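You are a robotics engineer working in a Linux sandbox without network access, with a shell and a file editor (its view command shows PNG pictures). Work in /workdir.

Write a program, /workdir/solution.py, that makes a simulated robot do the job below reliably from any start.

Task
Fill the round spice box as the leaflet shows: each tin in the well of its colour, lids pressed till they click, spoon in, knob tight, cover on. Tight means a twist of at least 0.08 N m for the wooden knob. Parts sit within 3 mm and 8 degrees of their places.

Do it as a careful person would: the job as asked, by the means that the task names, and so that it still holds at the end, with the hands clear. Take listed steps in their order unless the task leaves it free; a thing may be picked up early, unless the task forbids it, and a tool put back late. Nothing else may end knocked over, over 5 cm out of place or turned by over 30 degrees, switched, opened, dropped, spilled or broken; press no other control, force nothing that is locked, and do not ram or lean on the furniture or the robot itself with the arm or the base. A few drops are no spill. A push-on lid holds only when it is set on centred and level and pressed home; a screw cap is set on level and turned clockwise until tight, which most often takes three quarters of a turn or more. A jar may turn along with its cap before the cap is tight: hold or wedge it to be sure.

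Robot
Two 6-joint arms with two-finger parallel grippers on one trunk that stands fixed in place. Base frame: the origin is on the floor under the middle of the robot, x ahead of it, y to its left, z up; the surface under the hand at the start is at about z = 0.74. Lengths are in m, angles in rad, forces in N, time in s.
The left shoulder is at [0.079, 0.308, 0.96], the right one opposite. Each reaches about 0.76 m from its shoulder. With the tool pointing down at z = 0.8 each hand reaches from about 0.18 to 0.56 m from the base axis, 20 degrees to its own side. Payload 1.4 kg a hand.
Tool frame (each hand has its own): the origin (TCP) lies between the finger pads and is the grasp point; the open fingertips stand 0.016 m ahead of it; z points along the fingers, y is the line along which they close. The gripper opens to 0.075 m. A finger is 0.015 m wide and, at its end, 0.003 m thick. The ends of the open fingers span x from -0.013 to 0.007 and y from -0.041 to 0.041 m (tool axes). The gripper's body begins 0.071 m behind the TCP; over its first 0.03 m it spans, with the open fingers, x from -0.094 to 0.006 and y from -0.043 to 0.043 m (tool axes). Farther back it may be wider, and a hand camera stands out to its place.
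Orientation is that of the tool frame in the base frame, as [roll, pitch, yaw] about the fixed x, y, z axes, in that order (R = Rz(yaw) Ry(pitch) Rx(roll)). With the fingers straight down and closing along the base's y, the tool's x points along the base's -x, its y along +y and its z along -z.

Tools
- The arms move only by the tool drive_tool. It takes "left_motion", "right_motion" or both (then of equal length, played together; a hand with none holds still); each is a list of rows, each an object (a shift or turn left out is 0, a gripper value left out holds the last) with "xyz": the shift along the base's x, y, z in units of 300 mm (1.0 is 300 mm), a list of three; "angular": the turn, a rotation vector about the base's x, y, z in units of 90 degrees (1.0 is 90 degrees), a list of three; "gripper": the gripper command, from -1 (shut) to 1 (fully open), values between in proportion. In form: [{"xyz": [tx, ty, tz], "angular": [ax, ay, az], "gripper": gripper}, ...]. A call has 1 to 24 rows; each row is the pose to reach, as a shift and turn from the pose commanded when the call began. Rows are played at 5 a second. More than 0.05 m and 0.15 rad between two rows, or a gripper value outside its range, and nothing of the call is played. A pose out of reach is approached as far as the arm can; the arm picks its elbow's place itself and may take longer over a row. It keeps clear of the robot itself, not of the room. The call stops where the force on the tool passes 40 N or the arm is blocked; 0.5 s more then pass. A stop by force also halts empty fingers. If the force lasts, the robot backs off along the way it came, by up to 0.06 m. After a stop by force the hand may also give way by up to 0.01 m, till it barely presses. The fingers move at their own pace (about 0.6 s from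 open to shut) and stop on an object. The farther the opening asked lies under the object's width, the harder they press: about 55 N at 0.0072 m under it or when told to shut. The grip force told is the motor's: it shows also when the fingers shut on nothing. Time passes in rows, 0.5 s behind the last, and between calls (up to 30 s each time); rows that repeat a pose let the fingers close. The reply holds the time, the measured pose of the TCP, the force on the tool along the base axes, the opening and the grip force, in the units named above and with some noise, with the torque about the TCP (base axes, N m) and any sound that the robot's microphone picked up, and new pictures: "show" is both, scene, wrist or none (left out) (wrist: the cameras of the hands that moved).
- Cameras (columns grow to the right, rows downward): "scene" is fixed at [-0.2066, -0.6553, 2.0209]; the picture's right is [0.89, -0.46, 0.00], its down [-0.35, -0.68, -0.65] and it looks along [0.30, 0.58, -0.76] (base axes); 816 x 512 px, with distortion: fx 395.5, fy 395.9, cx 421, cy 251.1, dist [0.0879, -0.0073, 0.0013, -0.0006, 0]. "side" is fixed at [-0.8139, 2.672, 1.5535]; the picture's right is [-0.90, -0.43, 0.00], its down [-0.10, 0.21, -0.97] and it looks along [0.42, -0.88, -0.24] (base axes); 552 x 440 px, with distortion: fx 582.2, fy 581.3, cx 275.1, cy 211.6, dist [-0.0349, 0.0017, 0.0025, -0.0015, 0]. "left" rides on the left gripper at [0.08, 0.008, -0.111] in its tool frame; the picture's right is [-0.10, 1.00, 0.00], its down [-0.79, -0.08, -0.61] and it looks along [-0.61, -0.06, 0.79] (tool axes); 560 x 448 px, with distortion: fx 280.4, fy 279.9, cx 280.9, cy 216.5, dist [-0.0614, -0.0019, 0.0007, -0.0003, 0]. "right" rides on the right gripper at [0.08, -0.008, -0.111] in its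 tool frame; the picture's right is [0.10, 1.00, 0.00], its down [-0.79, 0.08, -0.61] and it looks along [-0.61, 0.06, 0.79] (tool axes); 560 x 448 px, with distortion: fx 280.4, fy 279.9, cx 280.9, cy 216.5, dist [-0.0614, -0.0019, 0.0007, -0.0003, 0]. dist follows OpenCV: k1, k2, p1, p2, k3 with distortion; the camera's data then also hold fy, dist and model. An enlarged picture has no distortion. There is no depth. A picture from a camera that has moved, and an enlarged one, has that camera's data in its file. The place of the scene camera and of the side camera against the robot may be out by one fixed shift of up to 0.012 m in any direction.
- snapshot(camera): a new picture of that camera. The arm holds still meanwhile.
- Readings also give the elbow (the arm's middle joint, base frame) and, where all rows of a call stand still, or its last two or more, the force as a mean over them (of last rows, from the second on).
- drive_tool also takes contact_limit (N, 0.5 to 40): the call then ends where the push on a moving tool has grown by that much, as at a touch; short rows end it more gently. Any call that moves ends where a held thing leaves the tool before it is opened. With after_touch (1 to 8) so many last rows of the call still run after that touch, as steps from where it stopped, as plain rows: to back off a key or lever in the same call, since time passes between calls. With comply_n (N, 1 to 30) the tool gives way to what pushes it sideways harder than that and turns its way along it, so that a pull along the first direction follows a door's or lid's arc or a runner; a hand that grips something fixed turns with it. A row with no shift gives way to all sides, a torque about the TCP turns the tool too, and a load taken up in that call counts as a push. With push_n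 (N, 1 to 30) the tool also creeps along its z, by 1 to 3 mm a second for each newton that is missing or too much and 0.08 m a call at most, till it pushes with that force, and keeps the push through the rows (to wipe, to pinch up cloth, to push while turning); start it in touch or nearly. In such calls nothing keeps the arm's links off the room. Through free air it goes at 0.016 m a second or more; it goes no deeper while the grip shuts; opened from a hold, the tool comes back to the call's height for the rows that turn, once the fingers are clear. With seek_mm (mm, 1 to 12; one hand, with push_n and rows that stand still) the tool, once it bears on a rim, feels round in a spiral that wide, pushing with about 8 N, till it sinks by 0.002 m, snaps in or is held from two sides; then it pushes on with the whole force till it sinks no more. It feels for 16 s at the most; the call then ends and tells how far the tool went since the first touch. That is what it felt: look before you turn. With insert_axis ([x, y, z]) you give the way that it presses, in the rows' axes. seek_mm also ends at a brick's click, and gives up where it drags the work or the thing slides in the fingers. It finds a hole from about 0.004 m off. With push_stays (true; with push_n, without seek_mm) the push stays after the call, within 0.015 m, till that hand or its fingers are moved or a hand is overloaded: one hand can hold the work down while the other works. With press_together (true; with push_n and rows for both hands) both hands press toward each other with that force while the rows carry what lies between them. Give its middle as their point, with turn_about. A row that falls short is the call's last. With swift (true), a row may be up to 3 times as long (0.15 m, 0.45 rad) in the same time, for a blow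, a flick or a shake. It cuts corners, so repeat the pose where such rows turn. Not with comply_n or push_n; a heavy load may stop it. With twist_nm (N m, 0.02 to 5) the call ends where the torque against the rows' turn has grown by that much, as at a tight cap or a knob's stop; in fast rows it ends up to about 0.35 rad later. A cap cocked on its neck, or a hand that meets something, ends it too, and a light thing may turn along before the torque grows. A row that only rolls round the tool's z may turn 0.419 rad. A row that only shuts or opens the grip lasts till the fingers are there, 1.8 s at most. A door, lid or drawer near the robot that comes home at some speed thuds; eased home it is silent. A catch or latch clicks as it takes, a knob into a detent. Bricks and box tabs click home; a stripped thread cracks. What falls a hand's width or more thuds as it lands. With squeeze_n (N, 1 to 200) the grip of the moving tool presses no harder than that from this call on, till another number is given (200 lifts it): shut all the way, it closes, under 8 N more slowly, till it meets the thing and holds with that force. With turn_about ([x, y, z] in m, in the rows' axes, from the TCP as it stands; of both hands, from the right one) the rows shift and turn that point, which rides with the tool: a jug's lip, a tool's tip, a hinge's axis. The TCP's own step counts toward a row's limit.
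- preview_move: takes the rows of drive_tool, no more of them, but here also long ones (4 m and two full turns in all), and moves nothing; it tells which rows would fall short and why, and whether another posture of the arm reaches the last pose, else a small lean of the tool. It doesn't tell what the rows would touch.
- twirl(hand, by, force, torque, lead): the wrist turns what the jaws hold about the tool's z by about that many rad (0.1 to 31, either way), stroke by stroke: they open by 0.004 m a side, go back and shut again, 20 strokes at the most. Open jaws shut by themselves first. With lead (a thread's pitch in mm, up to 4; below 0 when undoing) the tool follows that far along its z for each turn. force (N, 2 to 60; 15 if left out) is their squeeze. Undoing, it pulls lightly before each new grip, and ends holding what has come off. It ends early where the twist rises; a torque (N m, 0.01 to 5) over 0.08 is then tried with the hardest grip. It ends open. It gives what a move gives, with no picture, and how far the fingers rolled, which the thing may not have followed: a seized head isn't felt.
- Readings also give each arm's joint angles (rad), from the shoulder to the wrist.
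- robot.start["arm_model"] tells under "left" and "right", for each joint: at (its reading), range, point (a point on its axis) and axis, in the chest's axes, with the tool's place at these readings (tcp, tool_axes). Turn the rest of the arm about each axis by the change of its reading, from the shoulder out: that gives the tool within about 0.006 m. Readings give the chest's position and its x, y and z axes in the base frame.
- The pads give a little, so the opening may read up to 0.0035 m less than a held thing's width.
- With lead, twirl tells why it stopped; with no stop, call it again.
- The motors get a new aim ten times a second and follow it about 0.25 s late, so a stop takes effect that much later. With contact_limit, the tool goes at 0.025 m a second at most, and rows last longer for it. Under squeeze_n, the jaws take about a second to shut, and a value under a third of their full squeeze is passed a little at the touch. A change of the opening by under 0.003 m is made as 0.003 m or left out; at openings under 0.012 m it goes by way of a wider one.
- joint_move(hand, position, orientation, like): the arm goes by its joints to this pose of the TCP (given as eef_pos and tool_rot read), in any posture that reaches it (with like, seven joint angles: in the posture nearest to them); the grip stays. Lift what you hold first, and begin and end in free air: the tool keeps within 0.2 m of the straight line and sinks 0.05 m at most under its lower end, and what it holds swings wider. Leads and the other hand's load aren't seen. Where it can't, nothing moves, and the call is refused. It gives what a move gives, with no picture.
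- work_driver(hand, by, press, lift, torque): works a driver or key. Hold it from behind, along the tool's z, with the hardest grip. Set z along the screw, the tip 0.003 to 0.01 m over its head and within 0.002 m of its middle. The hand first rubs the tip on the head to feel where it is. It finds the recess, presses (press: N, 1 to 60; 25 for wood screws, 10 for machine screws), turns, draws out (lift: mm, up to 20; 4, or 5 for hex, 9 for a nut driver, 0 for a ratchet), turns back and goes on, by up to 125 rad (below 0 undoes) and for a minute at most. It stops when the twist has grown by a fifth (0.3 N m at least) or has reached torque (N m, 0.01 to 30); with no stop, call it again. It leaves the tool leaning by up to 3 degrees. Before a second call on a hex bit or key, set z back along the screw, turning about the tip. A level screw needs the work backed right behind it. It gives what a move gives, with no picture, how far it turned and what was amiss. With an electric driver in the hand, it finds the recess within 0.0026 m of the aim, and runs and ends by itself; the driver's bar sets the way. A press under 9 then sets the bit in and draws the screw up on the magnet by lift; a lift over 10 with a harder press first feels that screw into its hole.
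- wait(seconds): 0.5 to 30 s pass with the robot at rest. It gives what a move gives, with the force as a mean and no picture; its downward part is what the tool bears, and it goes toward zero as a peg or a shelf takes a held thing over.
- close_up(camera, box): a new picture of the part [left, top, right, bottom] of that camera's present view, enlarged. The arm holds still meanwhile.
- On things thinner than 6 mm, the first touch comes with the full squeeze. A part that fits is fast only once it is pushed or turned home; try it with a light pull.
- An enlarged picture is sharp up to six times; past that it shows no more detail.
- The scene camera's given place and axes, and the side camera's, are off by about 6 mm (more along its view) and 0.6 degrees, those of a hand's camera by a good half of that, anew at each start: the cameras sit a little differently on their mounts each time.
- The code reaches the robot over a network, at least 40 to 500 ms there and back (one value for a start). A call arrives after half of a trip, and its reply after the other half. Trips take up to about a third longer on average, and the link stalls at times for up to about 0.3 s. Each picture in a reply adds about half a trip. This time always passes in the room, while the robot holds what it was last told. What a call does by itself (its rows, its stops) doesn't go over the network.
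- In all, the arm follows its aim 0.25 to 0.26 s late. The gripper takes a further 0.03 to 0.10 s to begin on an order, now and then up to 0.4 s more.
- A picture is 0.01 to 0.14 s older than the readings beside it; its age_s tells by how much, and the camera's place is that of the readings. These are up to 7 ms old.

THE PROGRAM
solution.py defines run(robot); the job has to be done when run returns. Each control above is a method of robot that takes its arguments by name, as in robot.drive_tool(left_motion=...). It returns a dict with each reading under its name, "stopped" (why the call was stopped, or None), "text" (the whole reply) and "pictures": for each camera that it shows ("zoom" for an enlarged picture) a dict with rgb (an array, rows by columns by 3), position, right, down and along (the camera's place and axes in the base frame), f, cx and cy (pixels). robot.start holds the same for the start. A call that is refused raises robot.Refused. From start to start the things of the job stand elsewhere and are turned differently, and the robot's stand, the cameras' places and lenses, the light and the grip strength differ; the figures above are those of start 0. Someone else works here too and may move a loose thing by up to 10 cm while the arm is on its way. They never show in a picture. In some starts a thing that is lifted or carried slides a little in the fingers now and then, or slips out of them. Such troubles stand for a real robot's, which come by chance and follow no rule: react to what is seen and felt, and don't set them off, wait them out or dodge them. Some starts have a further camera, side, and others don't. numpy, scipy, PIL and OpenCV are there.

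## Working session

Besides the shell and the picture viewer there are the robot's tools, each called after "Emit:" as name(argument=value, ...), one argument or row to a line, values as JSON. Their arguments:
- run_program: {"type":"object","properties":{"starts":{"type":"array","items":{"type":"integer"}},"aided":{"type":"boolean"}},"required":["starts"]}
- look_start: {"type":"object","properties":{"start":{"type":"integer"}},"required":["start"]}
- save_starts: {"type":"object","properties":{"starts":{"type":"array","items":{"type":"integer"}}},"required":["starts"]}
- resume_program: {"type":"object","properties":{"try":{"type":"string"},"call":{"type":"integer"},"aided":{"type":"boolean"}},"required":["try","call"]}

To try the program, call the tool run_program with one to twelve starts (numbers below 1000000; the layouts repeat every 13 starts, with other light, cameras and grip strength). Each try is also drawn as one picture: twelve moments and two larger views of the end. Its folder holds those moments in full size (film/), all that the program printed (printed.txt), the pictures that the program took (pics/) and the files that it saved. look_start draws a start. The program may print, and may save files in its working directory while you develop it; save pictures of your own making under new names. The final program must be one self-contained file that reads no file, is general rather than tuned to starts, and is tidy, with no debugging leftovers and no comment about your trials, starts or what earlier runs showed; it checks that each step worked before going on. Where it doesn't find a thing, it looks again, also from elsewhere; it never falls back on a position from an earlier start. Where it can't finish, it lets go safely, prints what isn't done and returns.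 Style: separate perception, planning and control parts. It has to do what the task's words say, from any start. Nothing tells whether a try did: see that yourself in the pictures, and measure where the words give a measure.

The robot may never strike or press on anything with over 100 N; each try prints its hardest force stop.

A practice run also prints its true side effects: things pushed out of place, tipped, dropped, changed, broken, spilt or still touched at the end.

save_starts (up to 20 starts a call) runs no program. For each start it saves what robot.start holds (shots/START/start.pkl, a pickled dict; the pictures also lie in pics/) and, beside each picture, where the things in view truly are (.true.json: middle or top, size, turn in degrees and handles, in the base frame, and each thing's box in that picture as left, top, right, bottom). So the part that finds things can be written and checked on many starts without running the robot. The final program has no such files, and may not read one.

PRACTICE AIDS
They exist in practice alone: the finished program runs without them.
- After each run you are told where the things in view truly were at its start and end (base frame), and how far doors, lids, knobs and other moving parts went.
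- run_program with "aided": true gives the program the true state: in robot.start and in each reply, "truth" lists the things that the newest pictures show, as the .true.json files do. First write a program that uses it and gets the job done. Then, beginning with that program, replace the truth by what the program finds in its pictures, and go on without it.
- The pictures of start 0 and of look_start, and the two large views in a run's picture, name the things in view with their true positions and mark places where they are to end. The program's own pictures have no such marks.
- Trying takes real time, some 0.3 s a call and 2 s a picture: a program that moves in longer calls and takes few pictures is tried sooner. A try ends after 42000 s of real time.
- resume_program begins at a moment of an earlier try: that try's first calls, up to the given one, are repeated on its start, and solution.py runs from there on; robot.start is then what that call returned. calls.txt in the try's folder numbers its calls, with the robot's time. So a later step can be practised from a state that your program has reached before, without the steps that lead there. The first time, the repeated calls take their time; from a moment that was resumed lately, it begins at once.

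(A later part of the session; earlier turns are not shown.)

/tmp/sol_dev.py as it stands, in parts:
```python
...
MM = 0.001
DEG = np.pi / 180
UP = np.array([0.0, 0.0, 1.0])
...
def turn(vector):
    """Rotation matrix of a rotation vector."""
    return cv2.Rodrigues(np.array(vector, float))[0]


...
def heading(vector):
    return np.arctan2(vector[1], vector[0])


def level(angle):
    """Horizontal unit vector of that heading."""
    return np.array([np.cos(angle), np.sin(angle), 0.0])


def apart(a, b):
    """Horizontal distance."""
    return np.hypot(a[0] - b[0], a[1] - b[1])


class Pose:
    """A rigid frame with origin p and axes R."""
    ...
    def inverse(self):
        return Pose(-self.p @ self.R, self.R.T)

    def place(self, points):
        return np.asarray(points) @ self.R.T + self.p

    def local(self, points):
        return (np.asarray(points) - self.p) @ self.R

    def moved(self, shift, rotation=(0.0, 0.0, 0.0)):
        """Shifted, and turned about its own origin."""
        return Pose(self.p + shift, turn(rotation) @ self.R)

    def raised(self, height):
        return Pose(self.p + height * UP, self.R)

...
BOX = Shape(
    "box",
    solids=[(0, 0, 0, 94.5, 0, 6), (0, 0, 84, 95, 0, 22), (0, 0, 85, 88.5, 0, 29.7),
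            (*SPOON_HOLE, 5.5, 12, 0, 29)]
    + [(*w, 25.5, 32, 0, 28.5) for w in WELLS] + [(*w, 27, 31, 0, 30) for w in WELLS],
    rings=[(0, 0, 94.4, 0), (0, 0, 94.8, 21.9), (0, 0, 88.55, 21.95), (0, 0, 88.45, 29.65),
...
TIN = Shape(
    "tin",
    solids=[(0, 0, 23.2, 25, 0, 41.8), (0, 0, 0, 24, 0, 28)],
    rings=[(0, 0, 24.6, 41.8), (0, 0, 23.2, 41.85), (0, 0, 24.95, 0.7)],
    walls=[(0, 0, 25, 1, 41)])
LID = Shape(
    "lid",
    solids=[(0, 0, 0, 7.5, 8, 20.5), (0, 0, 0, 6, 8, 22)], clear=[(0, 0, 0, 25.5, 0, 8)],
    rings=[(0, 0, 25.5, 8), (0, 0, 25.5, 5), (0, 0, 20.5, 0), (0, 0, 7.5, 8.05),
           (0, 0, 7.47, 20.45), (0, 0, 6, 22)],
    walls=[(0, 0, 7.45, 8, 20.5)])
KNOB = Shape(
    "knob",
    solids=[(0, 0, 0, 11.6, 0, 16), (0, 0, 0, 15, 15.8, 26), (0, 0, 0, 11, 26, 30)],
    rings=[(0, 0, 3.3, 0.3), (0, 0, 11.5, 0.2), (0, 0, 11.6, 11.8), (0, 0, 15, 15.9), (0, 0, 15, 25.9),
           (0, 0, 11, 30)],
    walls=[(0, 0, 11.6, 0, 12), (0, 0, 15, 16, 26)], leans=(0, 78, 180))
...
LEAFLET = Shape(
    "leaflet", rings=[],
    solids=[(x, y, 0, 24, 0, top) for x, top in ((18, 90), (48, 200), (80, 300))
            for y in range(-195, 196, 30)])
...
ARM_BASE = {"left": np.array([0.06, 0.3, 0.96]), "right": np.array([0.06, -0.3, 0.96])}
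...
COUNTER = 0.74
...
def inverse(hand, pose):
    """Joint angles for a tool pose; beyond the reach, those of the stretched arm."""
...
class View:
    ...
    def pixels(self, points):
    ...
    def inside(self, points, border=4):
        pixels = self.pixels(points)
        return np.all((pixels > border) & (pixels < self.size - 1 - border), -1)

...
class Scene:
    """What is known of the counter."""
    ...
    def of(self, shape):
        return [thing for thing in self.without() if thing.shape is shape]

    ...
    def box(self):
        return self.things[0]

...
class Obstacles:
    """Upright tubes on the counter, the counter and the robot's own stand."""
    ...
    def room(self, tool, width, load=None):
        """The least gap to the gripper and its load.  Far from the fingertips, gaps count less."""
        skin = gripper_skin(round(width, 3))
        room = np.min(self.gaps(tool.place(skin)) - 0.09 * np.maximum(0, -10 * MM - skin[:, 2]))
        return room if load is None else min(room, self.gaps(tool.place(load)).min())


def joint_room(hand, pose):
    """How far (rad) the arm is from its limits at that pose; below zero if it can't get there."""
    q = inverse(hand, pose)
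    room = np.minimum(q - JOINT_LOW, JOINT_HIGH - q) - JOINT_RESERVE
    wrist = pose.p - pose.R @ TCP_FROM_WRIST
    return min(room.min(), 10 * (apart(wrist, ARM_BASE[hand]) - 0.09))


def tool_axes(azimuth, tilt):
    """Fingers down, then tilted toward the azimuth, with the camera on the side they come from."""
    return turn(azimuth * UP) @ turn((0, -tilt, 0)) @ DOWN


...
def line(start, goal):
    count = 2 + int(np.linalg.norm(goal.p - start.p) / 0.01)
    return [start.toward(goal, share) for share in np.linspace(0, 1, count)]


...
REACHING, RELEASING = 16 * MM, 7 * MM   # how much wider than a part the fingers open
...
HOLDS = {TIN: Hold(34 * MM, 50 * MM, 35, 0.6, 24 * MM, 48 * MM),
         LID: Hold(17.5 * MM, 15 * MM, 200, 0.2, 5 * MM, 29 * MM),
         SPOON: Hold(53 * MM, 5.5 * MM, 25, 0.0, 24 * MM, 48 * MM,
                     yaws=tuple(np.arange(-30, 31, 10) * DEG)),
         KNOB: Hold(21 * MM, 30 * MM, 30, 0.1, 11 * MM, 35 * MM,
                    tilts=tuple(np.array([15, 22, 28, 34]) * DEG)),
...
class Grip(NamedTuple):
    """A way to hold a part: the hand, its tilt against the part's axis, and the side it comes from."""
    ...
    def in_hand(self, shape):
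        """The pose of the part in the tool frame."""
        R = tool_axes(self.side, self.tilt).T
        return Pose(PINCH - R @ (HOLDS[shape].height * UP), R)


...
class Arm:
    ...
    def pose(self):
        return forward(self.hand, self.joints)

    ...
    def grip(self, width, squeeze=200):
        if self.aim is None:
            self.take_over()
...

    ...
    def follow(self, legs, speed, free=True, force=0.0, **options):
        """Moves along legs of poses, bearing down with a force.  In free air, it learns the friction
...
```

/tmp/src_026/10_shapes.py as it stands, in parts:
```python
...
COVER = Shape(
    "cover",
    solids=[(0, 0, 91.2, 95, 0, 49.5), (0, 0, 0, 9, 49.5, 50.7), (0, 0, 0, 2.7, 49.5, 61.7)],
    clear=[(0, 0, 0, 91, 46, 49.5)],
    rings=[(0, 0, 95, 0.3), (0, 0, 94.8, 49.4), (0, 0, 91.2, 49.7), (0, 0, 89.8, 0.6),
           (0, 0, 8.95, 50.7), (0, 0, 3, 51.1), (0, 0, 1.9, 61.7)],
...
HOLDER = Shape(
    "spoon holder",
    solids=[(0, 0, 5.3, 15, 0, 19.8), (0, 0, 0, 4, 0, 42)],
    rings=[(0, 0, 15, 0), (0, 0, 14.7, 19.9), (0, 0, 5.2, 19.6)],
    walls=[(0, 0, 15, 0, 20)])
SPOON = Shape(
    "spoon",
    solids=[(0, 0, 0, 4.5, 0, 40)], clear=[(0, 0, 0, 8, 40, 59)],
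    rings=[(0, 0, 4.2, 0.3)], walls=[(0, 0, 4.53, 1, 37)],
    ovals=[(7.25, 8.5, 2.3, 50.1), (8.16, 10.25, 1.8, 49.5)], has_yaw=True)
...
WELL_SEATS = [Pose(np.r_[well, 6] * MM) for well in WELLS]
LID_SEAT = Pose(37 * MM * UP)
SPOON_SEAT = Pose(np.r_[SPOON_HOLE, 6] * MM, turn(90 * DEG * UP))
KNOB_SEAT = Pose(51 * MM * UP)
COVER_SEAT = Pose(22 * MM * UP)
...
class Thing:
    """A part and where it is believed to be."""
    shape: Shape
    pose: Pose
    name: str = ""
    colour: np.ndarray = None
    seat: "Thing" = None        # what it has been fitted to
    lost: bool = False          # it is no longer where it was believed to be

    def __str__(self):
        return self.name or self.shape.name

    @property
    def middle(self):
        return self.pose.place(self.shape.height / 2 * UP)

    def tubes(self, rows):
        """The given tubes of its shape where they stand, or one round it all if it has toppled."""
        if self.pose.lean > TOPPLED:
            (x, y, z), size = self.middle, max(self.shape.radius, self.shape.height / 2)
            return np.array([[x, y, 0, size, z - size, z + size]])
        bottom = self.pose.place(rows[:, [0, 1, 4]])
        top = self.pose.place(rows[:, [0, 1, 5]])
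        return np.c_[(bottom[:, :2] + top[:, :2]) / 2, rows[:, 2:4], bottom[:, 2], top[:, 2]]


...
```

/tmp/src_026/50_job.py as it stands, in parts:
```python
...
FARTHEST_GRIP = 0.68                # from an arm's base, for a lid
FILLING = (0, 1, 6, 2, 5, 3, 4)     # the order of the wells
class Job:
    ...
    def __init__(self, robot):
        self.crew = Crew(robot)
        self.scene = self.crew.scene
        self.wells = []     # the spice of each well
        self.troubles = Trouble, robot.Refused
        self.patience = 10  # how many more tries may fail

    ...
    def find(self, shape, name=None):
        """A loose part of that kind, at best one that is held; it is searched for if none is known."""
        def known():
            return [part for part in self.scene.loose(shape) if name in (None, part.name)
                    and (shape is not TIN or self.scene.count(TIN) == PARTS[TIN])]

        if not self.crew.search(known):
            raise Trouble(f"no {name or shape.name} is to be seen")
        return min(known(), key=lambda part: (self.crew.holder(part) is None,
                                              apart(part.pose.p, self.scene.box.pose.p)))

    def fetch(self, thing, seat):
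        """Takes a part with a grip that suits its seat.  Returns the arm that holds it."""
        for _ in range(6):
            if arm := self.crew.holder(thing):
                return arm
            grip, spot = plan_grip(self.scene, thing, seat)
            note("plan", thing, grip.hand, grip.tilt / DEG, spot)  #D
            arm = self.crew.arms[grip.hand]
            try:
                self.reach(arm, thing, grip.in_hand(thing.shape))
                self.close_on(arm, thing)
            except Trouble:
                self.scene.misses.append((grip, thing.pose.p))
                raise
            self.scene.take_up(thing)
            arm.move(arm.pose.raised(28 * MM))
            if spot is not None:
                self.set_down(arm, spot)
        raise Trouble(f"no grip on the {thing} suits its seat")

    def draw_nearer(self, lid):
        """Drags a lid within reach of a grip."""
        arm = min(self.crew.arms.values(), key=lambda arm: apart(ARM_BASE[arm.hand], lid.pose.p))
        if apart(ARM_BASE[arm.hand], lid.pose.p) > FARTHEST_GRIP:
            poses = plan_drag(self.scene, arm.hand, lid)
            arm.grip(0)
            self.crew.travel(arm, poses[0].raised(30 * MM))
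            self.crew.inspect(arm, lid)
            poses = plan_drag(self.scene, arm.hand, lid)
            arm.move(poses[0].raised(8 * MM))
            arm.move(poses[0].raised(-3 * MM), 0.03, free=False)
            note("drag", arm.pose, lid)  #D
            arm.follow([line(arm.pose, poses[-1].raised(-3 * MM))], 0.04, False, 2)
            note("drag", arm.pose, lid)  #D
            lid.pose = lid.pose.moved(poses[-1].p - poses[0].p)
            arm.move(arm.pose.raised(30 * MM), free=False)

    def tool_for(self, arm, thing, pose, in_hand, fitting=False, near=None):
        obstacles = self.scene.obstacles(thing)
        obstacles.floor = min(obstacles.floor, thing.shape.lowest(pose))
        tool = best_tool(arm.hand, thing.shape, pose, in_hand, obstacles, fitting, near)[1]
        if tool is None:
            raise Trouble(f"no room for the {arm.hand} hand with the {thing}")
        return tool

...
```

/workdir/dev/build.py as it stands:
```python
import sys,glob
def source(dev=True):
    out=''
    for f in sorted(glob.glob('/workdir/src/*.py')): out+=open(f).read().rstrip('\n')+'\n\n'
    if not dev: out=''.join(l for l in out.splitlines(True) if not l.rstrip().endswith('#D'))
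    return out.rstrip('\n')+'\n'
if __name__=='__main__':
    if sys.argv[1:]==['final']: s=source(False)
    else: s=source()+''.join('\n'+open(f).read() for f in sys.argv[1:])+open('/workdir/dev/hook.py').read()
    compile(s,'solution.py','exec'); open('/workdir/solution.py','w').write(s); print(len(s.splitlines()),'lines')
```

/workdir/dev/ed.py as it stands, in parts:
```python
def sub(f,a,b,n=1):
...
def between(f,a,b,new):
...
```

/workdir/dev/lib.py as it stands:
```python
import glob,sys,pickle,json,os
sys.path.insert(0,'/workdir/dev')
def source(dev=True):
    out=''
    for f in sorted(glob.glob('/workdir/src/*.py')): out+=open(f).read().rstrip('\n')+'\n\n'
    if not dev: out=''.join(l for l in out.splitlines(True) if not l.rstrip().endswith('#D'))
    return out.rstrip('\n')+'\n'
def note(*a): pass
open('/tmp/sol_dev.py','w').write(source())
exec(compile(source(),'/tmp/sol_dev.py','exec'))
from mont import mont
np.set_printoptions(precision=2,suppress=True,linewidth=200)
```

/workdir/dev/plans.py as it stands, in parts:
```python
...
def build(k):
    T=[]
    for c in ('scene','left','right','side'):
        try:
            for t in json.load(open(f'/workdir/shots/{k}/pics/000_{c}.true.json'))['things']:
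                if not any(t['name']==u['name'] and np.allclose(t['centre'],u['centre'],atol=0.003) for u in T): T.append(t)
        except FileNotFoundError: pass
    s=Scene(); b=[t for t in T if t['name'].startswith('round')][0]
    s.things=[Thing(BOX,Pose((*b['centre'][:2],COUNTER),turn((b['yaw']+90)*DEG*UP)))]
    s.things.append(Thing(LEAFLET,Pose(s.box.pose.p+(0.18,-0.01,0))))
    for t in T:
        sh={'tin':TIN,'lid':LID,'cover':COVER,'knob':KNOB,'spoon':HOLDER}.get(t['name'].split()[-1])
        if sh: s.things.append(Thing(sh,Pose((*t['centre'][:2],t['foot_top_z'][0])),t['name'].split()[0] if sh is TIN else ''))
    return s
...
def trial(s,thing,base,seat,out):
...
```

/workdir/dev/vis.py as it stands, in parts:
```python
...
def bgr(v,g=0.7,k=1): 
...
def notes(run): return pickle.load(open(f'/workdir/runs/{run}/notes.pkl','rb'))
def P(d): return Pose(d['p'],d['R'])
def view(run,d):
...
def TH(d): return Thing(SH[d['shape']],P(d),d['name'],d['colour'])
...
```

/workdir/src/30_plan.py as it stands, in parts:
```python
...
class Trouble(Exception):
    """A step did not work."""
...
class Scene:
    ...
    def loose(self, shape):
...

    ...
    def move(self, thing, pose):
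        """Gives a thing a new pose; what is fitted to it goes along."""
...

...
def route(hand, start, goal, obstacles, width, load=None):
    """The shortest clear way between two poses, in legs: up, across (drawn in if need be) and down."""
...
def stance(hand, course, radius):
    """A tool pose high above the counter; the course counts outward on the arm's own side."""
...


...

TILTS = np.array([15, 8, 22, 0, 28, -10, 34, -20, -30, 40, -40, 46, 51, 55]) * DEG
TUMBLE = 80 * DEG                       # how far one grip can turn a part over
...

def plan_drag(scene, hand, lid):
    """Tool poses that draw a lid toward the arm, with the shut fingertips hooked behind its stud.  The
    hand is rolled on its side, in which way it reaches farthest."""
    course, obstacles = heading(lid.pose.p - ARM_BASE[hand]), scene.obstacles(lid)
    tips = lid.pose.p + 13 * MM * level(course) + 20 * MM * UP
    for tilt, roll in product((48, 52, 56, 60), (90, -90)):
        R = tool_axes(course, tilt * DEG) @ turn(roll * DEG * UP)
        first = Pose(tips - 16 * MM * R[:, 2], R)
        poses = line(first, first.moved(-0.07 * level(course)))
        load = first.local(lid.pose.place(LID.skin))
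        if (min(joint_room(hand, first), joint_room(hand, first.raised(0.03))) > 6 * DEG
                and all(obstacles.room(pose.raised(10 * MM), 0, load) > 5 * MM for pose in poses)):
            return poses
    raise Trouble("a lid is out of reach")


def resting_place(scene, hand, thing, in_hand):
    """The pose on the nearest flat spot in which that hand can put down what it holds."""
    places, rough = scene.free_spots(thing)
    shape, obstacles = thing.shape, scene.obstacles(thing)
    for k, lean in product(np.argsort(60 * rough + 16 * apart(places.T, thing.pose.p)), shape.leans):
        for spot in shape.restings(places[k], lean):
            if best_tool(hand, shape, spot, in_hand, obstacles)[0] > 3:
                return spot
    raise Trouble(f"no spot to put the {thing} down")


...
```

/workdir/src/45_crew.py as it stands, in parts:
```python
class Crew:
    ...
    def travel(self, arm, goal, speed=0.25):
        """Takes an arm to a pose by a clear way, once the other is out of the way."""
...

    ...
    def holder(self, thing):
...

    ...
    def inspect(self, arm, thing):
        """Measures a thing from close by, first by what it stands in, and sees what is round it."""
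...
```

```bash
cd /workdir && cat runs/023_start8/printed.txt | head; python dev/log.py 023_start8 0 9999 drag,trouble | cut -c1-300 | head; python - <<'E'
import sys; sys.path.insert(0,'/workdir/dev')
from plans import *
for k in (8,21,34,47):
  s=build(k); lid=max(s.of(LID),key=lambda t:t.pose.p[0]); print(lid.pose.p,s.box.pose.p,apart(lid.pose.p,ARM_BASE['left']))
s=build(8); lid=max(s.of(LID),key=lambda t:t.pose.p[0])
s.things=[t for t in s.things if t.shape in(BOX,LEAFLET) or t is lid]
hand='left'
course, obstacles = heading(lid.pose.p - ARM_BASE[hand]), s.obstacles(lid)
tips = lid.pose.p + 13 * MM * level(course) + 20 * MM * UP
for tilt, roll in product((48, 52, 56, 60), (90, -90)):
    R = tool_axes(course, tilt * DEG) @ turn(roll * DEG * UP)
    first = Pose(tips - 16 * MM * R[:, 2], R)
    poses = line(first, first.moved(-0.07 * level(course)))
    load = first.local(lid.pose.place(LID.skin))
    print(tilt,roll,joint_room(hand, first)/DEG, joint_room(hand, first.raised(0.03))/DEG,min(obstacles.room(pose.raised(10 * MM), 0, load) for pose in poses)/MM)
for n in notes('023_start8'):
    if n[1]=='scene': print([(t['shape'],t['p'],P(t).yaw/DEG) for t in n[2][:2]])
E
```

```text
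Trouble: the knob is not on its stud.
Trouble: the cover is not where it was.
Trouble: the cover is not where it was.
Trouble: the cover is not to be seen.
Trouble while recovering: the right arm: stopped in row 10 (right hand): the held thing left the tool; the commanded pose is now the measured one.
['the knob', 'the cover']
calls 254 real s 730 cpu 88
149 drag {'p': array([0.8, 0.3, 0.8]), 'R': array([[-0. ,  0.5,  0.9],
       [ 1. ,  0. ,  0. ],
       [ 0. ,  0.9, -0.5]])} {'shape': 'lid', 'p': array([0.8, 0.3, 0.7]), 'R': array([[ 1.,  0., -0.],
       [-0.,  1., -0.],
       [ 0.,  0.,  1.]]), 'name': '', 'colour': None, 'seated': False}
150 drag {'p': array([0.7, 0.3, 0.8]), 'R': array([[-0. ,  0.5,  0.9],
       [ 1. ,  0. ,  0. ],
       [ 0. ,  0.9, -0.5]])} {'shape': 'lid', 'p': array([0.8, 0.3, 0.7]), 'R': array([[ 1.,  0., -0.],
       [-0.,  1., -0.],
       [ 0.,  0.,  1.]]), 'name': '', 'colour': None, 'seated': False}
[0.78 0.32 0.74] [0.5  0.01 0.74] 0.7201777558353215
[0.78 0.32 0.74] [0.5  0.01 0.74] 0.7201777558353215
[0.78 0.32 0.74] [0.5  0.01 0.74] 0.7201777558353215
[0.78 0.32 0.74] [0.5  0.01 0.74] 0.7201777558353215
48 90 -17.0 -17.0 -5.461161839883242
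48 -90 -17.0 -17.0 -3.8836781916138237
52 90 -8.276591601599772 -4.463608388450811 -5.4464379171749835
52 -90 -8.276591601599772 -4.463608388450811 -3.5656326218572243
56 90 6.194220932797625 8.790755270846253 -5.3123293802371
56 -90 6.194220932797867 8.790755270846475 -3.6852242643453934
60 90 13.33458087846823 16.125353466014015 -5.398866890853532
60 -90 13.334580878468135 16.12535346601393 -3.8696106356051403
[('box', array([0.5 , 0.01, 0.74]), np.float64(2.2148614919663587)), ('leaflet', array([ 0.7 , -0.02,  0.74]), np.float64(12.0))]
```

```bash
cd /workdir && sed -i 's/s.things.append(Thing(LEAFLET,Pose(s.box.pose.p+(0.18,-0.01,0))))/s.things.append(Thing(LEAFLET,Pose(s.box.pose.p+(0.18,-0.01 if k%13!=8 else -0.03,0))))/' dev/plans.py && python dev/plans.py 8 9 10 11 12 | cut -c1-300 && sed -i 's/self.patience = 10 /self.patience = 14 /' src/50_job.py && python dev/build.py && df -h /workdir | tail -1
```

```text
8 coriander(0.55,0.53)l34/30>34/-28[14,3] lid(0.70,0.30)l40/0>40/-20R[13,14] drag [-3.05 85.11 36.96  2.01 -3.58 87.58] lid(0.71,0.31)l46/0>46/-20R[14,14] spoon(0.49,-0.37)r8/90>8/92[11,11] knob(0.30,-0.50)r15/-40>15/10[14,14] stroke 220 cover(0.53,-0.24)r22/10>22/32[14,14]
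9 !!cumin[0.74 0.34] the cumin or its seat is out of reach chili(0.65,0.57)l46/20>46/20R[13,14] coriander(0.60,0.28)l34/0>34/-33[14,3] spoon(0.49,-0.33)r22/90>22/87[10,11] knob(0.30,-0.50)r15/-40>15/20[14,14] stroke 225 cover(0.48,-0.16)r34/20>34/47[14,14]
10 lid(0.21,-0.00)r-10/40>-10/-34[13,12] lid(0.19,-0.22)r-20/30>-20/136[11,11] spoon(0.37,-0.50)r8/70>8/96[9,11] knob(0.30,-0.50)r15/-40>15/-10[14,14] stroke 225 cover(0.42,-0.36)r15/-10>15/36[14,14]
11 mint(0.70,0.25)l40/0>40/-30R[12,14] coriander(0.38,0.36)l15/10>15/-71[14,-1] spoon(0.41,-0.43)r8/80>8/99[10,11] knob(0.30,-0.50)r15/-40>15/0[14,14] stroke 225 cover(0.46,-0.30)r15/0>15/29[14,14]
12 coriander(0.37,0.16)r34/60>34/36[14,3] spoon(0.39,-0.46)r8/70>8/96[9,11] knob(0.30,-0.50)r15/-40>15/0[14,14] stroke 225 cover(0.43,-0.33)r15/0>15/26[14,14]
2180 lines
/dev/vda        252G  2.6G   79G   4% /
```

Emit:
run_program(
  starts=[112,114],
)

```text
start 112: the program ran to its end; ended at 685 s after 349 calls; force stops 0; side effects: none; picture: runs/027_start112/film.png
truly, at the start (base frame, m): round spice box middle [0.499, 0.009, 0.755], turned -88.0 degrees; turmeric tin middle [0.508, 0.417, 0.765], turned -90.0 degrees; chili tin middle [0.43, 0.417, 0.765], turned -90.0 degrees; salt tin middle [0.625, 0.526, 0.761], turned -13.0 degrees; mint tin middle [0.342, -0.044, 0.761], turned 168.0 degrees; cumin tin middle [0.585, 0.393, 0.765], turned -15.0 degrees; mustard tin middle [0.508, 0.335, 0.765], turned -90.0 degrees; coriander tin middle [0.548, 0.532, 0.761], turned -172.0 degrees; spice spoon middle [0.49, -0.374, 0.777], turned -91.0 degrees; glazed box cover middle [0.532, -0.239, 0.779], turned -91.0 degrees; clear lid middle [0.78, 0.316, 0.751], turned 0.0 degrees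; clear lid middle [0.698, 0.299, 0.751], turned 46.0 degrees; clear lid middle [0.359, 0.488, 0.753], turned 155.0 degrees; clear lid middle [0.319, 0.078, 0.751], turned -36.0 degrees; clear lid middle [0.415, 0.26, 0.755], turned -62.0 degrees; clear lid middle [0.489, -0.505, 0.751], turned -118.0 degrees
truly, at the end (base frame, m): round spice box middle [0.499, 0.009, 0.755], turned -88.0 degrees; turmeric tin middle [0.499, 0.009, 0.767], turned -137.0 degrees; chili tin middle [0.502, -0.049, 0.767], turned 153.0 degrees; salt tin middle [0.551, -0.017, 0.767], turned -81.0 degrees; mint tin middle [0.548, 0.04, 0.767], turned -146.0 degrees; cumin tin middle [0.497, 0.067, 0.767], turned -81.0 degrees; mustard tin middle [0.448, 0.037, 0.767], turned -88.0 degrees; coriander tin middle [0.45, -0.022, 0.767], turned 131.0 degrees; spice spoon middle [0.49, -0.374, 0.777], turned -91.0 degrees; glazed box cover middle [0.532, -0.239, 0.779], turned -91.0 degrees; clear lid middle [0.78, 0.316, 0.751], turned 0.0 degrees; clear lid middle [0.497, 0.067, 0.794], turned 17.0 degrees; clear lid middle [0.359, 0.488, 0.753], turned 155.0 degrees; clear lid middle [0.499, 0.009, 0.794], turned -25.0 degrees; clear lid middle [0.548, 0.04, 0.794], turned -75.0 degrees; clear lid middle [0.551, -0.017, 0.794], turned -73.0 degrees
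Trouble: a lid is out of reach.
Trouble: a lid is out of reach.
Trouble: a lid is out of reach.
Trouble: a lid is out of reach.
Trouble: a lid is out of reach.
Trouble: a lid is out of reach.
Trouble: a lid is out of reach.
Trouble: a lid is out of reach.
Trouble: a lid is out of reach.
Trouble: a lid is out of reach.
Trouble: a lid is out of reach.
Trouble: a lid is out of reach.
Trouble: a lid is out of reach.
Trouble: a lid is out of reach.
Not done: the lid of well 6, the lid of well 4, the lid of well 5, the spoon, the knob, the cover.
calls 349 real s 693 cpu 115

start 114: the program ran to its end; ended at 1077 s after 568 calls; force stops 0; side effects: none; picture: runs/027_start114/film.png
truly, at the start (base frame, m): round spice box middle [0.419, -0.042, 0.755], turned -84.0 degrees; turmeric tin middle [0.408, 0.317, 0.765], turned -90.0 degrees; chili tin middle [0.583, 0.482, 0.761], turned 131.0 degrees; salt tin middle [0.683, 0.271, 0.761], turned -70.0 degrees; mint tin middle [0.223, -0.125, 0.761], turned 143.0 degrees; cumin tin middle [0.325, 0.305, 0.765], turned 123.0 degrees; mustard tin middle [0.408, 0.235, 0.765], turned -90.0 degrees; coriander tin middle [0.479, 0.162, 0.765], turned -18.0 degrees; spice spoon middle [0.372, -0.497, 0.777], turned -92.0 degrees; glazed box cover middle [0.418, -0.364, 0.779], turned -92.0 degrees; clear lid middle [0.455, 0.459, 0.751], turned -72.0 degrees; clear lid middle [0.316, 0.47, 0.751], turned 28.0 degrees; clear lid middle [0.336, 0.165, 0.755], turned 120.0 degrees; clear lid middle [0.208, -0.002, 0.751], turned -77.0 degrees; clear lid middle [0.253, 0.188, 0.755], turned -76.0 degrees; clear lid middle [0.191, -0.218, 0.751], turned 74.0 degrees
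truly, at the end (base frame, m): round spice box middle [0.419, -0.042, 0.755], turned -84.0 degrees; turmeric tin middle [0.419, -0.042, 0.767], turned -134.0 degrees; chili tin middle [0.425, -0.1, 0.767], turned 5.0 degrees; salt tin middle [0.472, -0.065, 0.767], turned -114.0 degrees; mint tin middle [0.465, -0.007, 0.767], turned -121.0 degrees; cumin tin middle [0.412, 0.016, 0.767], turned 70.0 degrees; mustard tin middle [0.365, -0.019, 0.767], turned -77.0 degrees; coriander tin middle [0.371, -0.076, 0.767], turned -141.0 degrees; spice spoon middle [0.344, -0.05, 0.775], turned -84.0 degrees; glazed box cover middle [0.418, -0.042, 0.793], turned -142.0 degrees; clear lid middle [0.425, -0.1, 0.794], turned -147.0 degrees; clear lid middle [0.371, -0.076, 0.794], turned -58.0 degrees; clear lid middle [0.465, -0.007, 0.794], turned 117.0 degrees; clear lid middle [0.419, -0.042, 0.794], turned -13.0 degrees; clear lid middle [0.412, 0.016, 0.794], turned -111.0 degrees; clear lid middle [0.472, -0.065, 0.794], turned -170.0 degrees
The spice box is filled and covered.
calls 568 real s 1096 cpu 143
```

```bash
cd /workdir && python dev/log.py 027_start112 335 9999 | cut -c1-200 | head -12; python - <<'E'
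import sys; sys.path.insert(0,'/workdir/dev')
from vis import *
run='027_start112'
S=[n for n in notes(run) if n[1]=='scene'][0][2]
s=Scene(); s.things=[TH(t) for t in S]
lid=max(s.of(LID),key=lambda t:t.pose.p[0]); print(lid.pose.p,apart(lid.pose.p,ARM_BASE['left']),s.of(LEAFLET)[0].pose.p,s.of(LEAFLET)[0].pose.yaw/DEG)
s.things=[t for t in s.things if t.shape in(BOX,LEAFLET) or t is lid]
hand='left'
course, obstacles = heading(lid.pose.p - ARM_BASE[hand]), s.obstacles(lid)
tips = lid.pose.p + 13 * MM * level(course) + 20 * MM * UP
for tilt, roll in product((52, 56, 60,64), (90, -90)):
    R = tool_axes(course, tilt * DEG) @ turn(roll * DEG * UP)
    first = Pose(tips - 16 * MM * R[:, 2], R)
    poses = line(first, first.moved(-0.07 * level(course)))
    load = first.local(lid.pose.place(LID.skin))
    print(tilt,roll,'%.1f %.1f'%(joint_room(hand, first)/DEG, joint_room(hand, first.raised(0.03))/DEG),np.array([obstacles.room(pose.raised(10 * MM), 0, load) for pose in poses])/MM)
ims=[]
for n in notes(run):
    if n[1]=='look':
        v=view(run,n[2]); im=bgr(v); L=s.of(LEAFLET)[0].pose
        pts=L.place([(0,y,0) for y in np.linspace(-0.219,0.219,30)])
        for u in v.pixels(pts[v.inside(pts)]): cv2.circle(im,tuple(int(a) for a in u),2,(0,0,255),-1)
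        ims.append(cv2.resize(im,None,fx=0.7,fy=0.7))
print(len(ims)); ims=(ims+[0*ims[0]]*12)[:12]
cv2.imwrite('v/a.png',np.vstack([np.hstack(ims[i:i+4]) for i in (0,4,8)]))
E
```

```text
335 trouble a lid is out of reach
336 trouble a lid is out of reach
337 trouble a lid is out of reach
338 trouble a lid is out of reach
339 trouble a lid is out of reach
340 trouble a lid is out of reach
341 trouble a lid is out of reach
342 trouble a lid is out of reach
343 trouble a lid is out of reach
344 trouble a lid is out of reach
345 trouble a lid is out of reach
346 trouble a lid is out of reach
[0.78 0.32 0.74] 0.7206297777686084 [ 0.69 -0.    0.74] 12.0
52 90 -10.8 -5.6 [-10.36 -10.85  -8.66  -8.58  -5.36  -3.42  -3.08  -0.85]
52 -90 -10.8 -5.6 [-7.61 -4.77 -3.74 -2.69  1.26  3.16  6.21  6.21]
56 90 5.2 8.1 [-10.85  -9.23  -8.7   -7.03  -4.35  -2.94  -2.16   0.98]
56 -90 5.2 8.1 [-5.51 -4.5  -3.44 -0.71  2.02  4.8   6.21  6.21]
60 90 12.5 15.5 [-10.27  -8.66  -8.29  -5.88  -2.97  -2.94  -0.88   2.29]
60 -90 12.5 15.5 [-4.83 -3.59 -2.34  1.68  2.88  3.36  6.21  6.21]
64 90 17.1 20.4 [-8.73 -8.75 -7.16 -4.22 -3.05 -1.8   0.28  2.5 ]
64 -90 17.1 20.4 [-4.26 -3.39 -0.52  1.63  1.92  4.5   6.21  6.21]
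10
```

View /workdir/v/a.png

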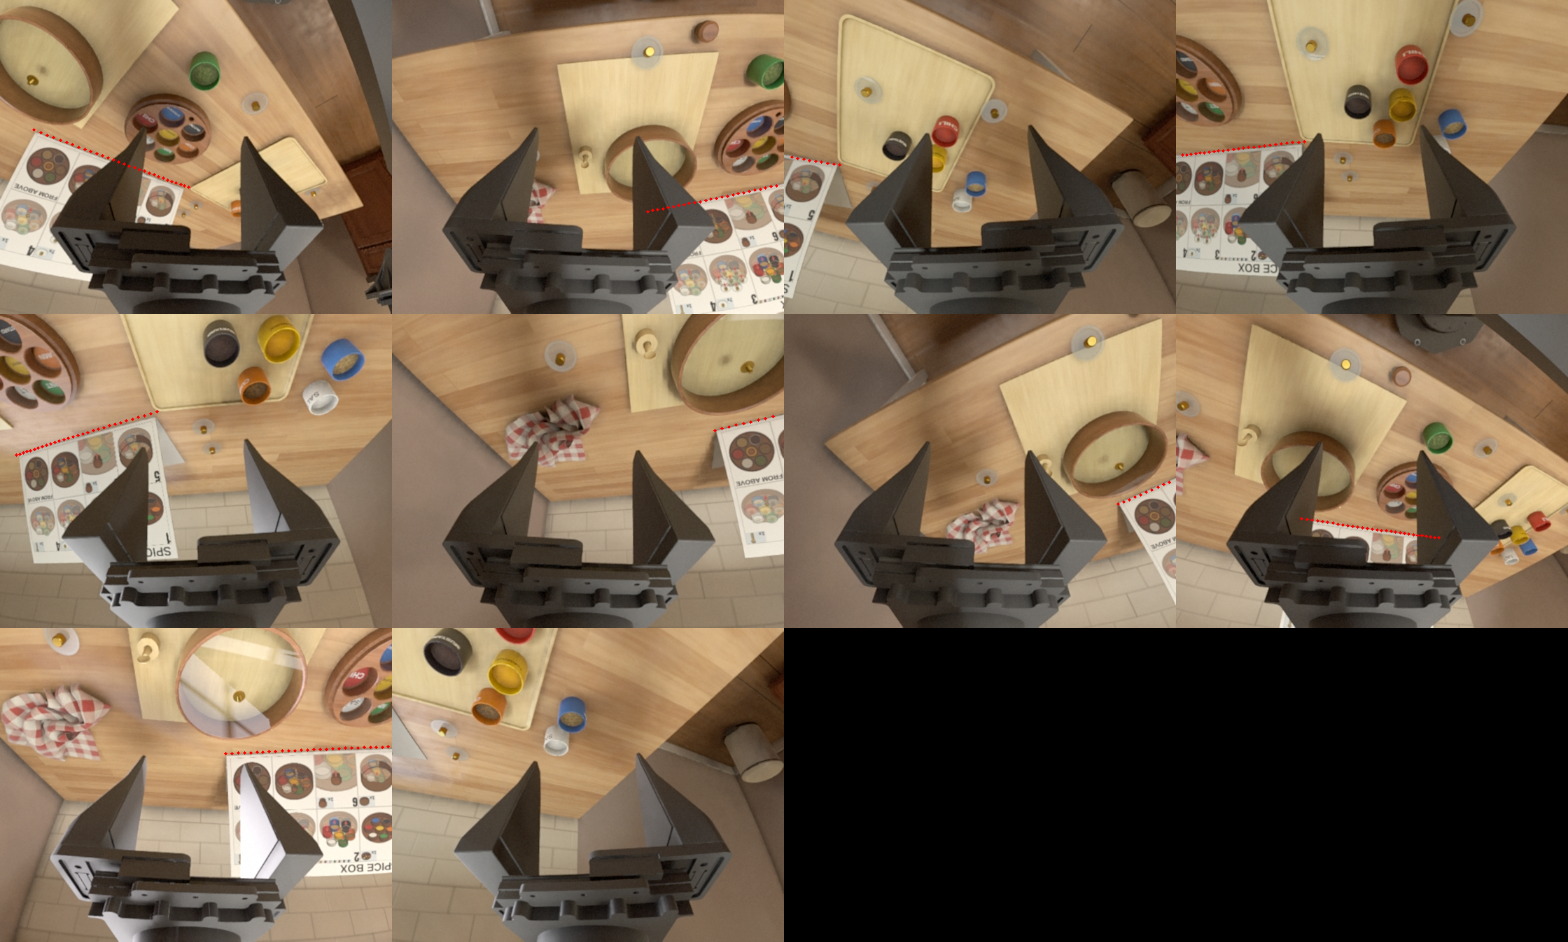

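```bash
cd /workdir && cat runs/024_start9/printed.txt; python dev/log.py 024_start9 0 9999 plan,gripped,trouble | grep -A4 cumin | head -8; python - <<'E'
import sys; sys.path.insert(0,'/workdir/dev')
from plans import *
s=build(9); t=[t for t in s.things if t.name=='cumin'][0]; print(t.pose.p/MM,apart(t.pose.p,ARM_BASE['left']))
s=build(7); t=[t for t in s.things if t.name=='coriander'][0]; print(t.pose.p/MM,apart(t.pose.p,ARM_BASE['left']))
ob=Obstacles(np.zeros((0,6)),COUNTER)
for sh in (TIN,LID,KNOB):
  for tilt in (40,46,51,55,58,61,65,70):
    out=[]
    for r in np.arange(0.64,0.73,0.005):
        pose=Pose((0.06+r,0.3,COUNTER)); g=Grip('left',tilt*DEG); tool=pose@g.in_hand(sh).inverse()
        out.append('%d'%(joint_room('left',tool)/DEG))
    print(sh.name,tilt,'room %.1f'%(ob.room(tool.raised(6*MM),HOLDS[sh].width+REACHING)/MM),' '.join(out))
E
```

```text
Trouble: the turmeric is not where it was.
The spice box is filled and covered.
calls 554 real s 1650 cpu 109
146 plan cumin [731.7 364.4 739.3] left 55 [569.9 432.8 745.1]
156 gripped left w 49.0 pinch at [ 1.3  0.2 34.9] q [10. 72. 50.  6. 24. 19.]
162 plan cumin [579.1 435.1 745.5] left 15 None
167 gripped left w 49.0 pinch at [ 0.2  0.4 33.2] q [14. 68. 42. 55. -0.  4.]
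180 plan chili [637.  600.  741.1] left 46 [406.8 486.2 744. ]
186 gripped left w 49.3 pinch at [ 0.1 -1.3 32. ] q [27. 67. 55. 12. -2. -2.]
192 plan chili [416.1 492.1 744.6] left 8 None
[736. 340. 740.] 0.6771823978811026
[731. 327. 740.] 0.6715429993678738
tin 40 room 32.2 15 11 6 0 -9 -17 -17 -17 -17 -17 -17 -17 -17 -17 -17 -17 -17 -17
tin 46 room 32.2 30 27 24 21 18 14 9 4 -2 -17 -17 -17 -17 -17 -17 -17 -17 -17
tin 51 room 30.3 39 37 34 32 29 26 23 20 16 12 7 1 -6 -17 -17 -17 -17 -17
tin 55 room 20.4 45 43 41 38 36 33 31 28 25 22 18 15 10 5 0 -15 -17 -17
tin 58 room 13.0 49 47 45 42 40 38 35 33 30 27 24 21 18 14 9 4 -2 -17
tin 61 room 5.7 52 50 48 46 44 42 39 37 35 32 29 26 23 20 16 12 8 2
tin 65 room -4.0 51 52 51 50 48 46 44 42 39 37 34 32 29 26 23 20 16 12
tin 70 room -15.8 41 42 43 44 45 46 47 46 44 42 39 37 34 32 29 26 23 20
lid 40 room 15.7 16 12 7 1 -7 -17 -17 -17 -17 -17 -17 -17 -17 -17 -17 -17 -17 -17
lid 46 room 15.7 30 28 25 21 18 14 10 5 -1 -17 -17 -17 -17 -17 -17 -17 -17 -17
lid 51 room 13.8 39 37 34 32 29 26 23 20 16 12 7 1 -7 -17 -17 -17 -17 -17
lid 55 room 3.9 45 43 40 38 36 33 30 28 25 21 18 14 10 5 -1 -17 -17 -17
lid 58 room -3.5 48 46 44 42 40 37 35 32 30 27 24 21 17 13 9 3 -3 -17
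lid 61 room -10.8 51 50 48 45 43 41 39 36 34 31 29 26 23 19 15 11 7 0
lid 65 room -20.5 49 49 48 48 47 45 43 41 38 36 34 31 28 25 22 19 15 11
lid 70 room -32.3 39 40 41 43 44 45 44 43 42 40 38 36 33 31 28 25 22 18
knob 40 room 19.2 16 12 7 1 -7 -17 -17 -17 -17 -17 -17 -17 -17 -17 -17 -17 -17 -17
knob 46 room 19.2 30 28 25 21 18 14 10 5 -1 -17 -17 -17 -17 -17 -17 -17 -17 -17
knob 51 room 17.3 39 37 34 32 29 26 23 20 16 12 7 1 -6 -17 -17 -17 -17 -17
knob 55 room 7.4 45 43 41 38 36 33 31 28 25 22 18 14 10 5 -1 -17 -17 -17
knob 58 room 0.0 49 46 44 42 40 38 35 33 30 27 24 21 17 13 9 3 -3 -17
knob 61 room -7.3 51 50 48 46 43 41 39 37 34 31 29 26 23 19 16 12 7 1
knob 65 room -17.0 49 50 49 48 47 45 43 41 39 36 34 31 28 26 22 19 15 11
knob 70 room -28.8 40 41 42 43 44 45 45 44 43 41 38 36 34 31 28 25 22 19
```

```bash
cd /workdir && python - <<'E'
import sys; sys.path.insert(0,'/workdir/dev')
from ed import *
between('30_plan.py','def plan_drag','def resting_place','''def plan_drag(scene, hand, lid):
    """The first and last tool pose that draw a lid toward the arm, with the shut fingertips hooked behind
    its stud.  The hand is rolled on its side, in which way it reaches farthest."""
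    obstacles = scene.obstacles(lid)
    for twist, tilt, roll in product((0, -8, 8, -16, 16, -24, 24), range(48, 69, 4), (90, -90)):
        course = heading(lid.pose.p - ARM_BASE[hand]) + twist * DEG
        R = tool_axes(course, tilt * DEG) @ turn(roll * DEG * UP)
        first = Pose(lid.pose.p + (13 * level(course) + 20 * UP - 16 * R[:, 2]) * MM, R)
        last, load = first.moved(-0.07 * level(course)), first.local(lid.pose.place(LID.skin))
        if (min(joint_room(hand, first), joint_room(hand, first.raised(0.03))) > 6 * DEG
                and all(obstacles.room(pose.raised(12 * MM), 0, load) > 5 * MM for pose in line(first, last))):
            return first, last
    raise Trouble("a lid is out of reach")


''')
sub('30_plan.py',"46, 51, 55]) * DEG","46, 51, 55, 59]) * DEG")
between('50_job.py','            poses = plan_drag(self.scene, arm.hand, lid)\n            arm.grip(0)','    def tool_for','''            poses, planned = plan_drag(self.scene, arm.hand, lid), lid.pose.p
            arm.grip(0)
            self.crew.travel(arm, poses[0].raised(30 * MM))
            self.crew.inspect(arm, lid)
            first, last = (pose.moved(lid.pose.p - planned) for pose in poses)
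            arm.move(first.raised(8 * MM))
            arm.move(first.raised(-3 * MM), 0.03, free=False)
            arm.follow([line(arm.pose, last.raised(-3 * MM))], 0.04, False, 2)
            lid.pose = lid.pose.moved(last.p - first.p)
            arm.move(arm.pose.raised(30 * MM), free=False)

''')
between('50_job.py','        return min(known(), key=lambda part','    def fetch','''        part = min(known(), key=lambda part: (self.crew.holder(part) is None, part.tries // 2,
                                              apart(part.pose.p, self.scene.box.pose.p)))
        part.tries += 1
        return part

''')
sub('10_shapes.py','''    lost: bool = False          # it is no longer where it was believed to be
''','''    lost: bool = False          # it is no longer where it was believed to be
    tries: int = 0              # how often it has been chosen for a step
''')
E
cat > dev/replan.py <<'E'
"""offline planner check on the scenes that runs recorded, with noise"""
import sys; sys.path.insert(0,'/workdir/dev')
from plans import *
def scene_of(run,rng,noise):
    S=[n for n in notes(run) if n[1]=='scene'][0][2]
    s=Scene(); s.things=[TH(t) for t in S]
    for t in s.things: t.pose=t.pose.moved(noise*rng.uniform(-1,1,3)*((0.006,0.014,0) if t.shape is LEAFLET else (0.002,0.002,0.002)))
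    return s
def whole(s):
    out=[]; box=s.box; names=['turmeric','mint','cumin','mustard','coriander','chili','salt']
    for w in FILLING:
        t=[t for t in s.loose(TIN) if t.name==names[w]]
        if t: trial(s,t[0],box,WELL_SEATS[w],out)
    for w in FILLING:
        if s.loose(LID):
            l=min(s.loose(LID),key=lambda t:apart(t.pose.p,box.pose.p))
            if min(apart(b,l.pose.p) for b in ARM_BASE.values())>FARTHEST_GRIP:
                try: ps=plan_drag(s,'left',l); route('left',stance('left',45*DEG,0.22),ps[0].raised(0.03),s.obstacles(),0); out.append(f'!drag {(inverse("left",ps[0])/DEG).round()}'); l.pose=l.pose.moved(ps[-1].p-ps[0].p)
                except Trouble as e: out.append(f'!!drag {e}')
            trial(s,l,box,WELL_SEATS[w]@LID_SEAT,out)
    if s.of(HOLDER):
        sp=Thing(SPOON,Pose(s.of(HOLDER)[0].pose.p,SPOON_SEAT.R),seat=s.of(HOLDER)[0]); s.things.append(sp); trial(s,sp,box,SPOON_SEAT,out)
    c=s.of(COVER)[0]
    if s.of(KNOB): trial(s,s.of(KNOB)[0],c,KNOB_SEAT,out); trial(s,c,box,COVER_SEAT,out)
    return out
if __name__=='__main__':
    rng=np.random.default_rng(0)
    for run in sys.argv[2:]:
        for i in range(int(sys.argv[1])):
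            print(run,[o for o in whole(scene_of(run,rng,i>0)) if o[0]=='!'],flush=True)
E
(python dev/replan.py 4 027_start112 024_start9 025_start20 027_start114 025_start16 026_start14 > /tmp/a.txt 2>&1 &  python dev/replan.py 4 025_start18 025_start19 025_start24 026_start13 026_start25 023_start2 024_start4 > /tmp/b.txt 2>&1; wait); cat /tmp/a.txt /tmp/b.txt | grep -v '\[\]$'
```

```text
027_start112 ['!drag [  8.  88.  40. -11.  13. -84.]']
027_start112 ['!drag [  6.  84.  52. -24.   4. -88.]']
027_start112 ['!drag [  4.  81.  48.  -7.  22. 104.]']
027_start112 ['!drag [  3.  82.  43.   1.  21. 105.]']
```

```bash
cd /workdir && python dev/build.py
```

```text
2180 lines
```

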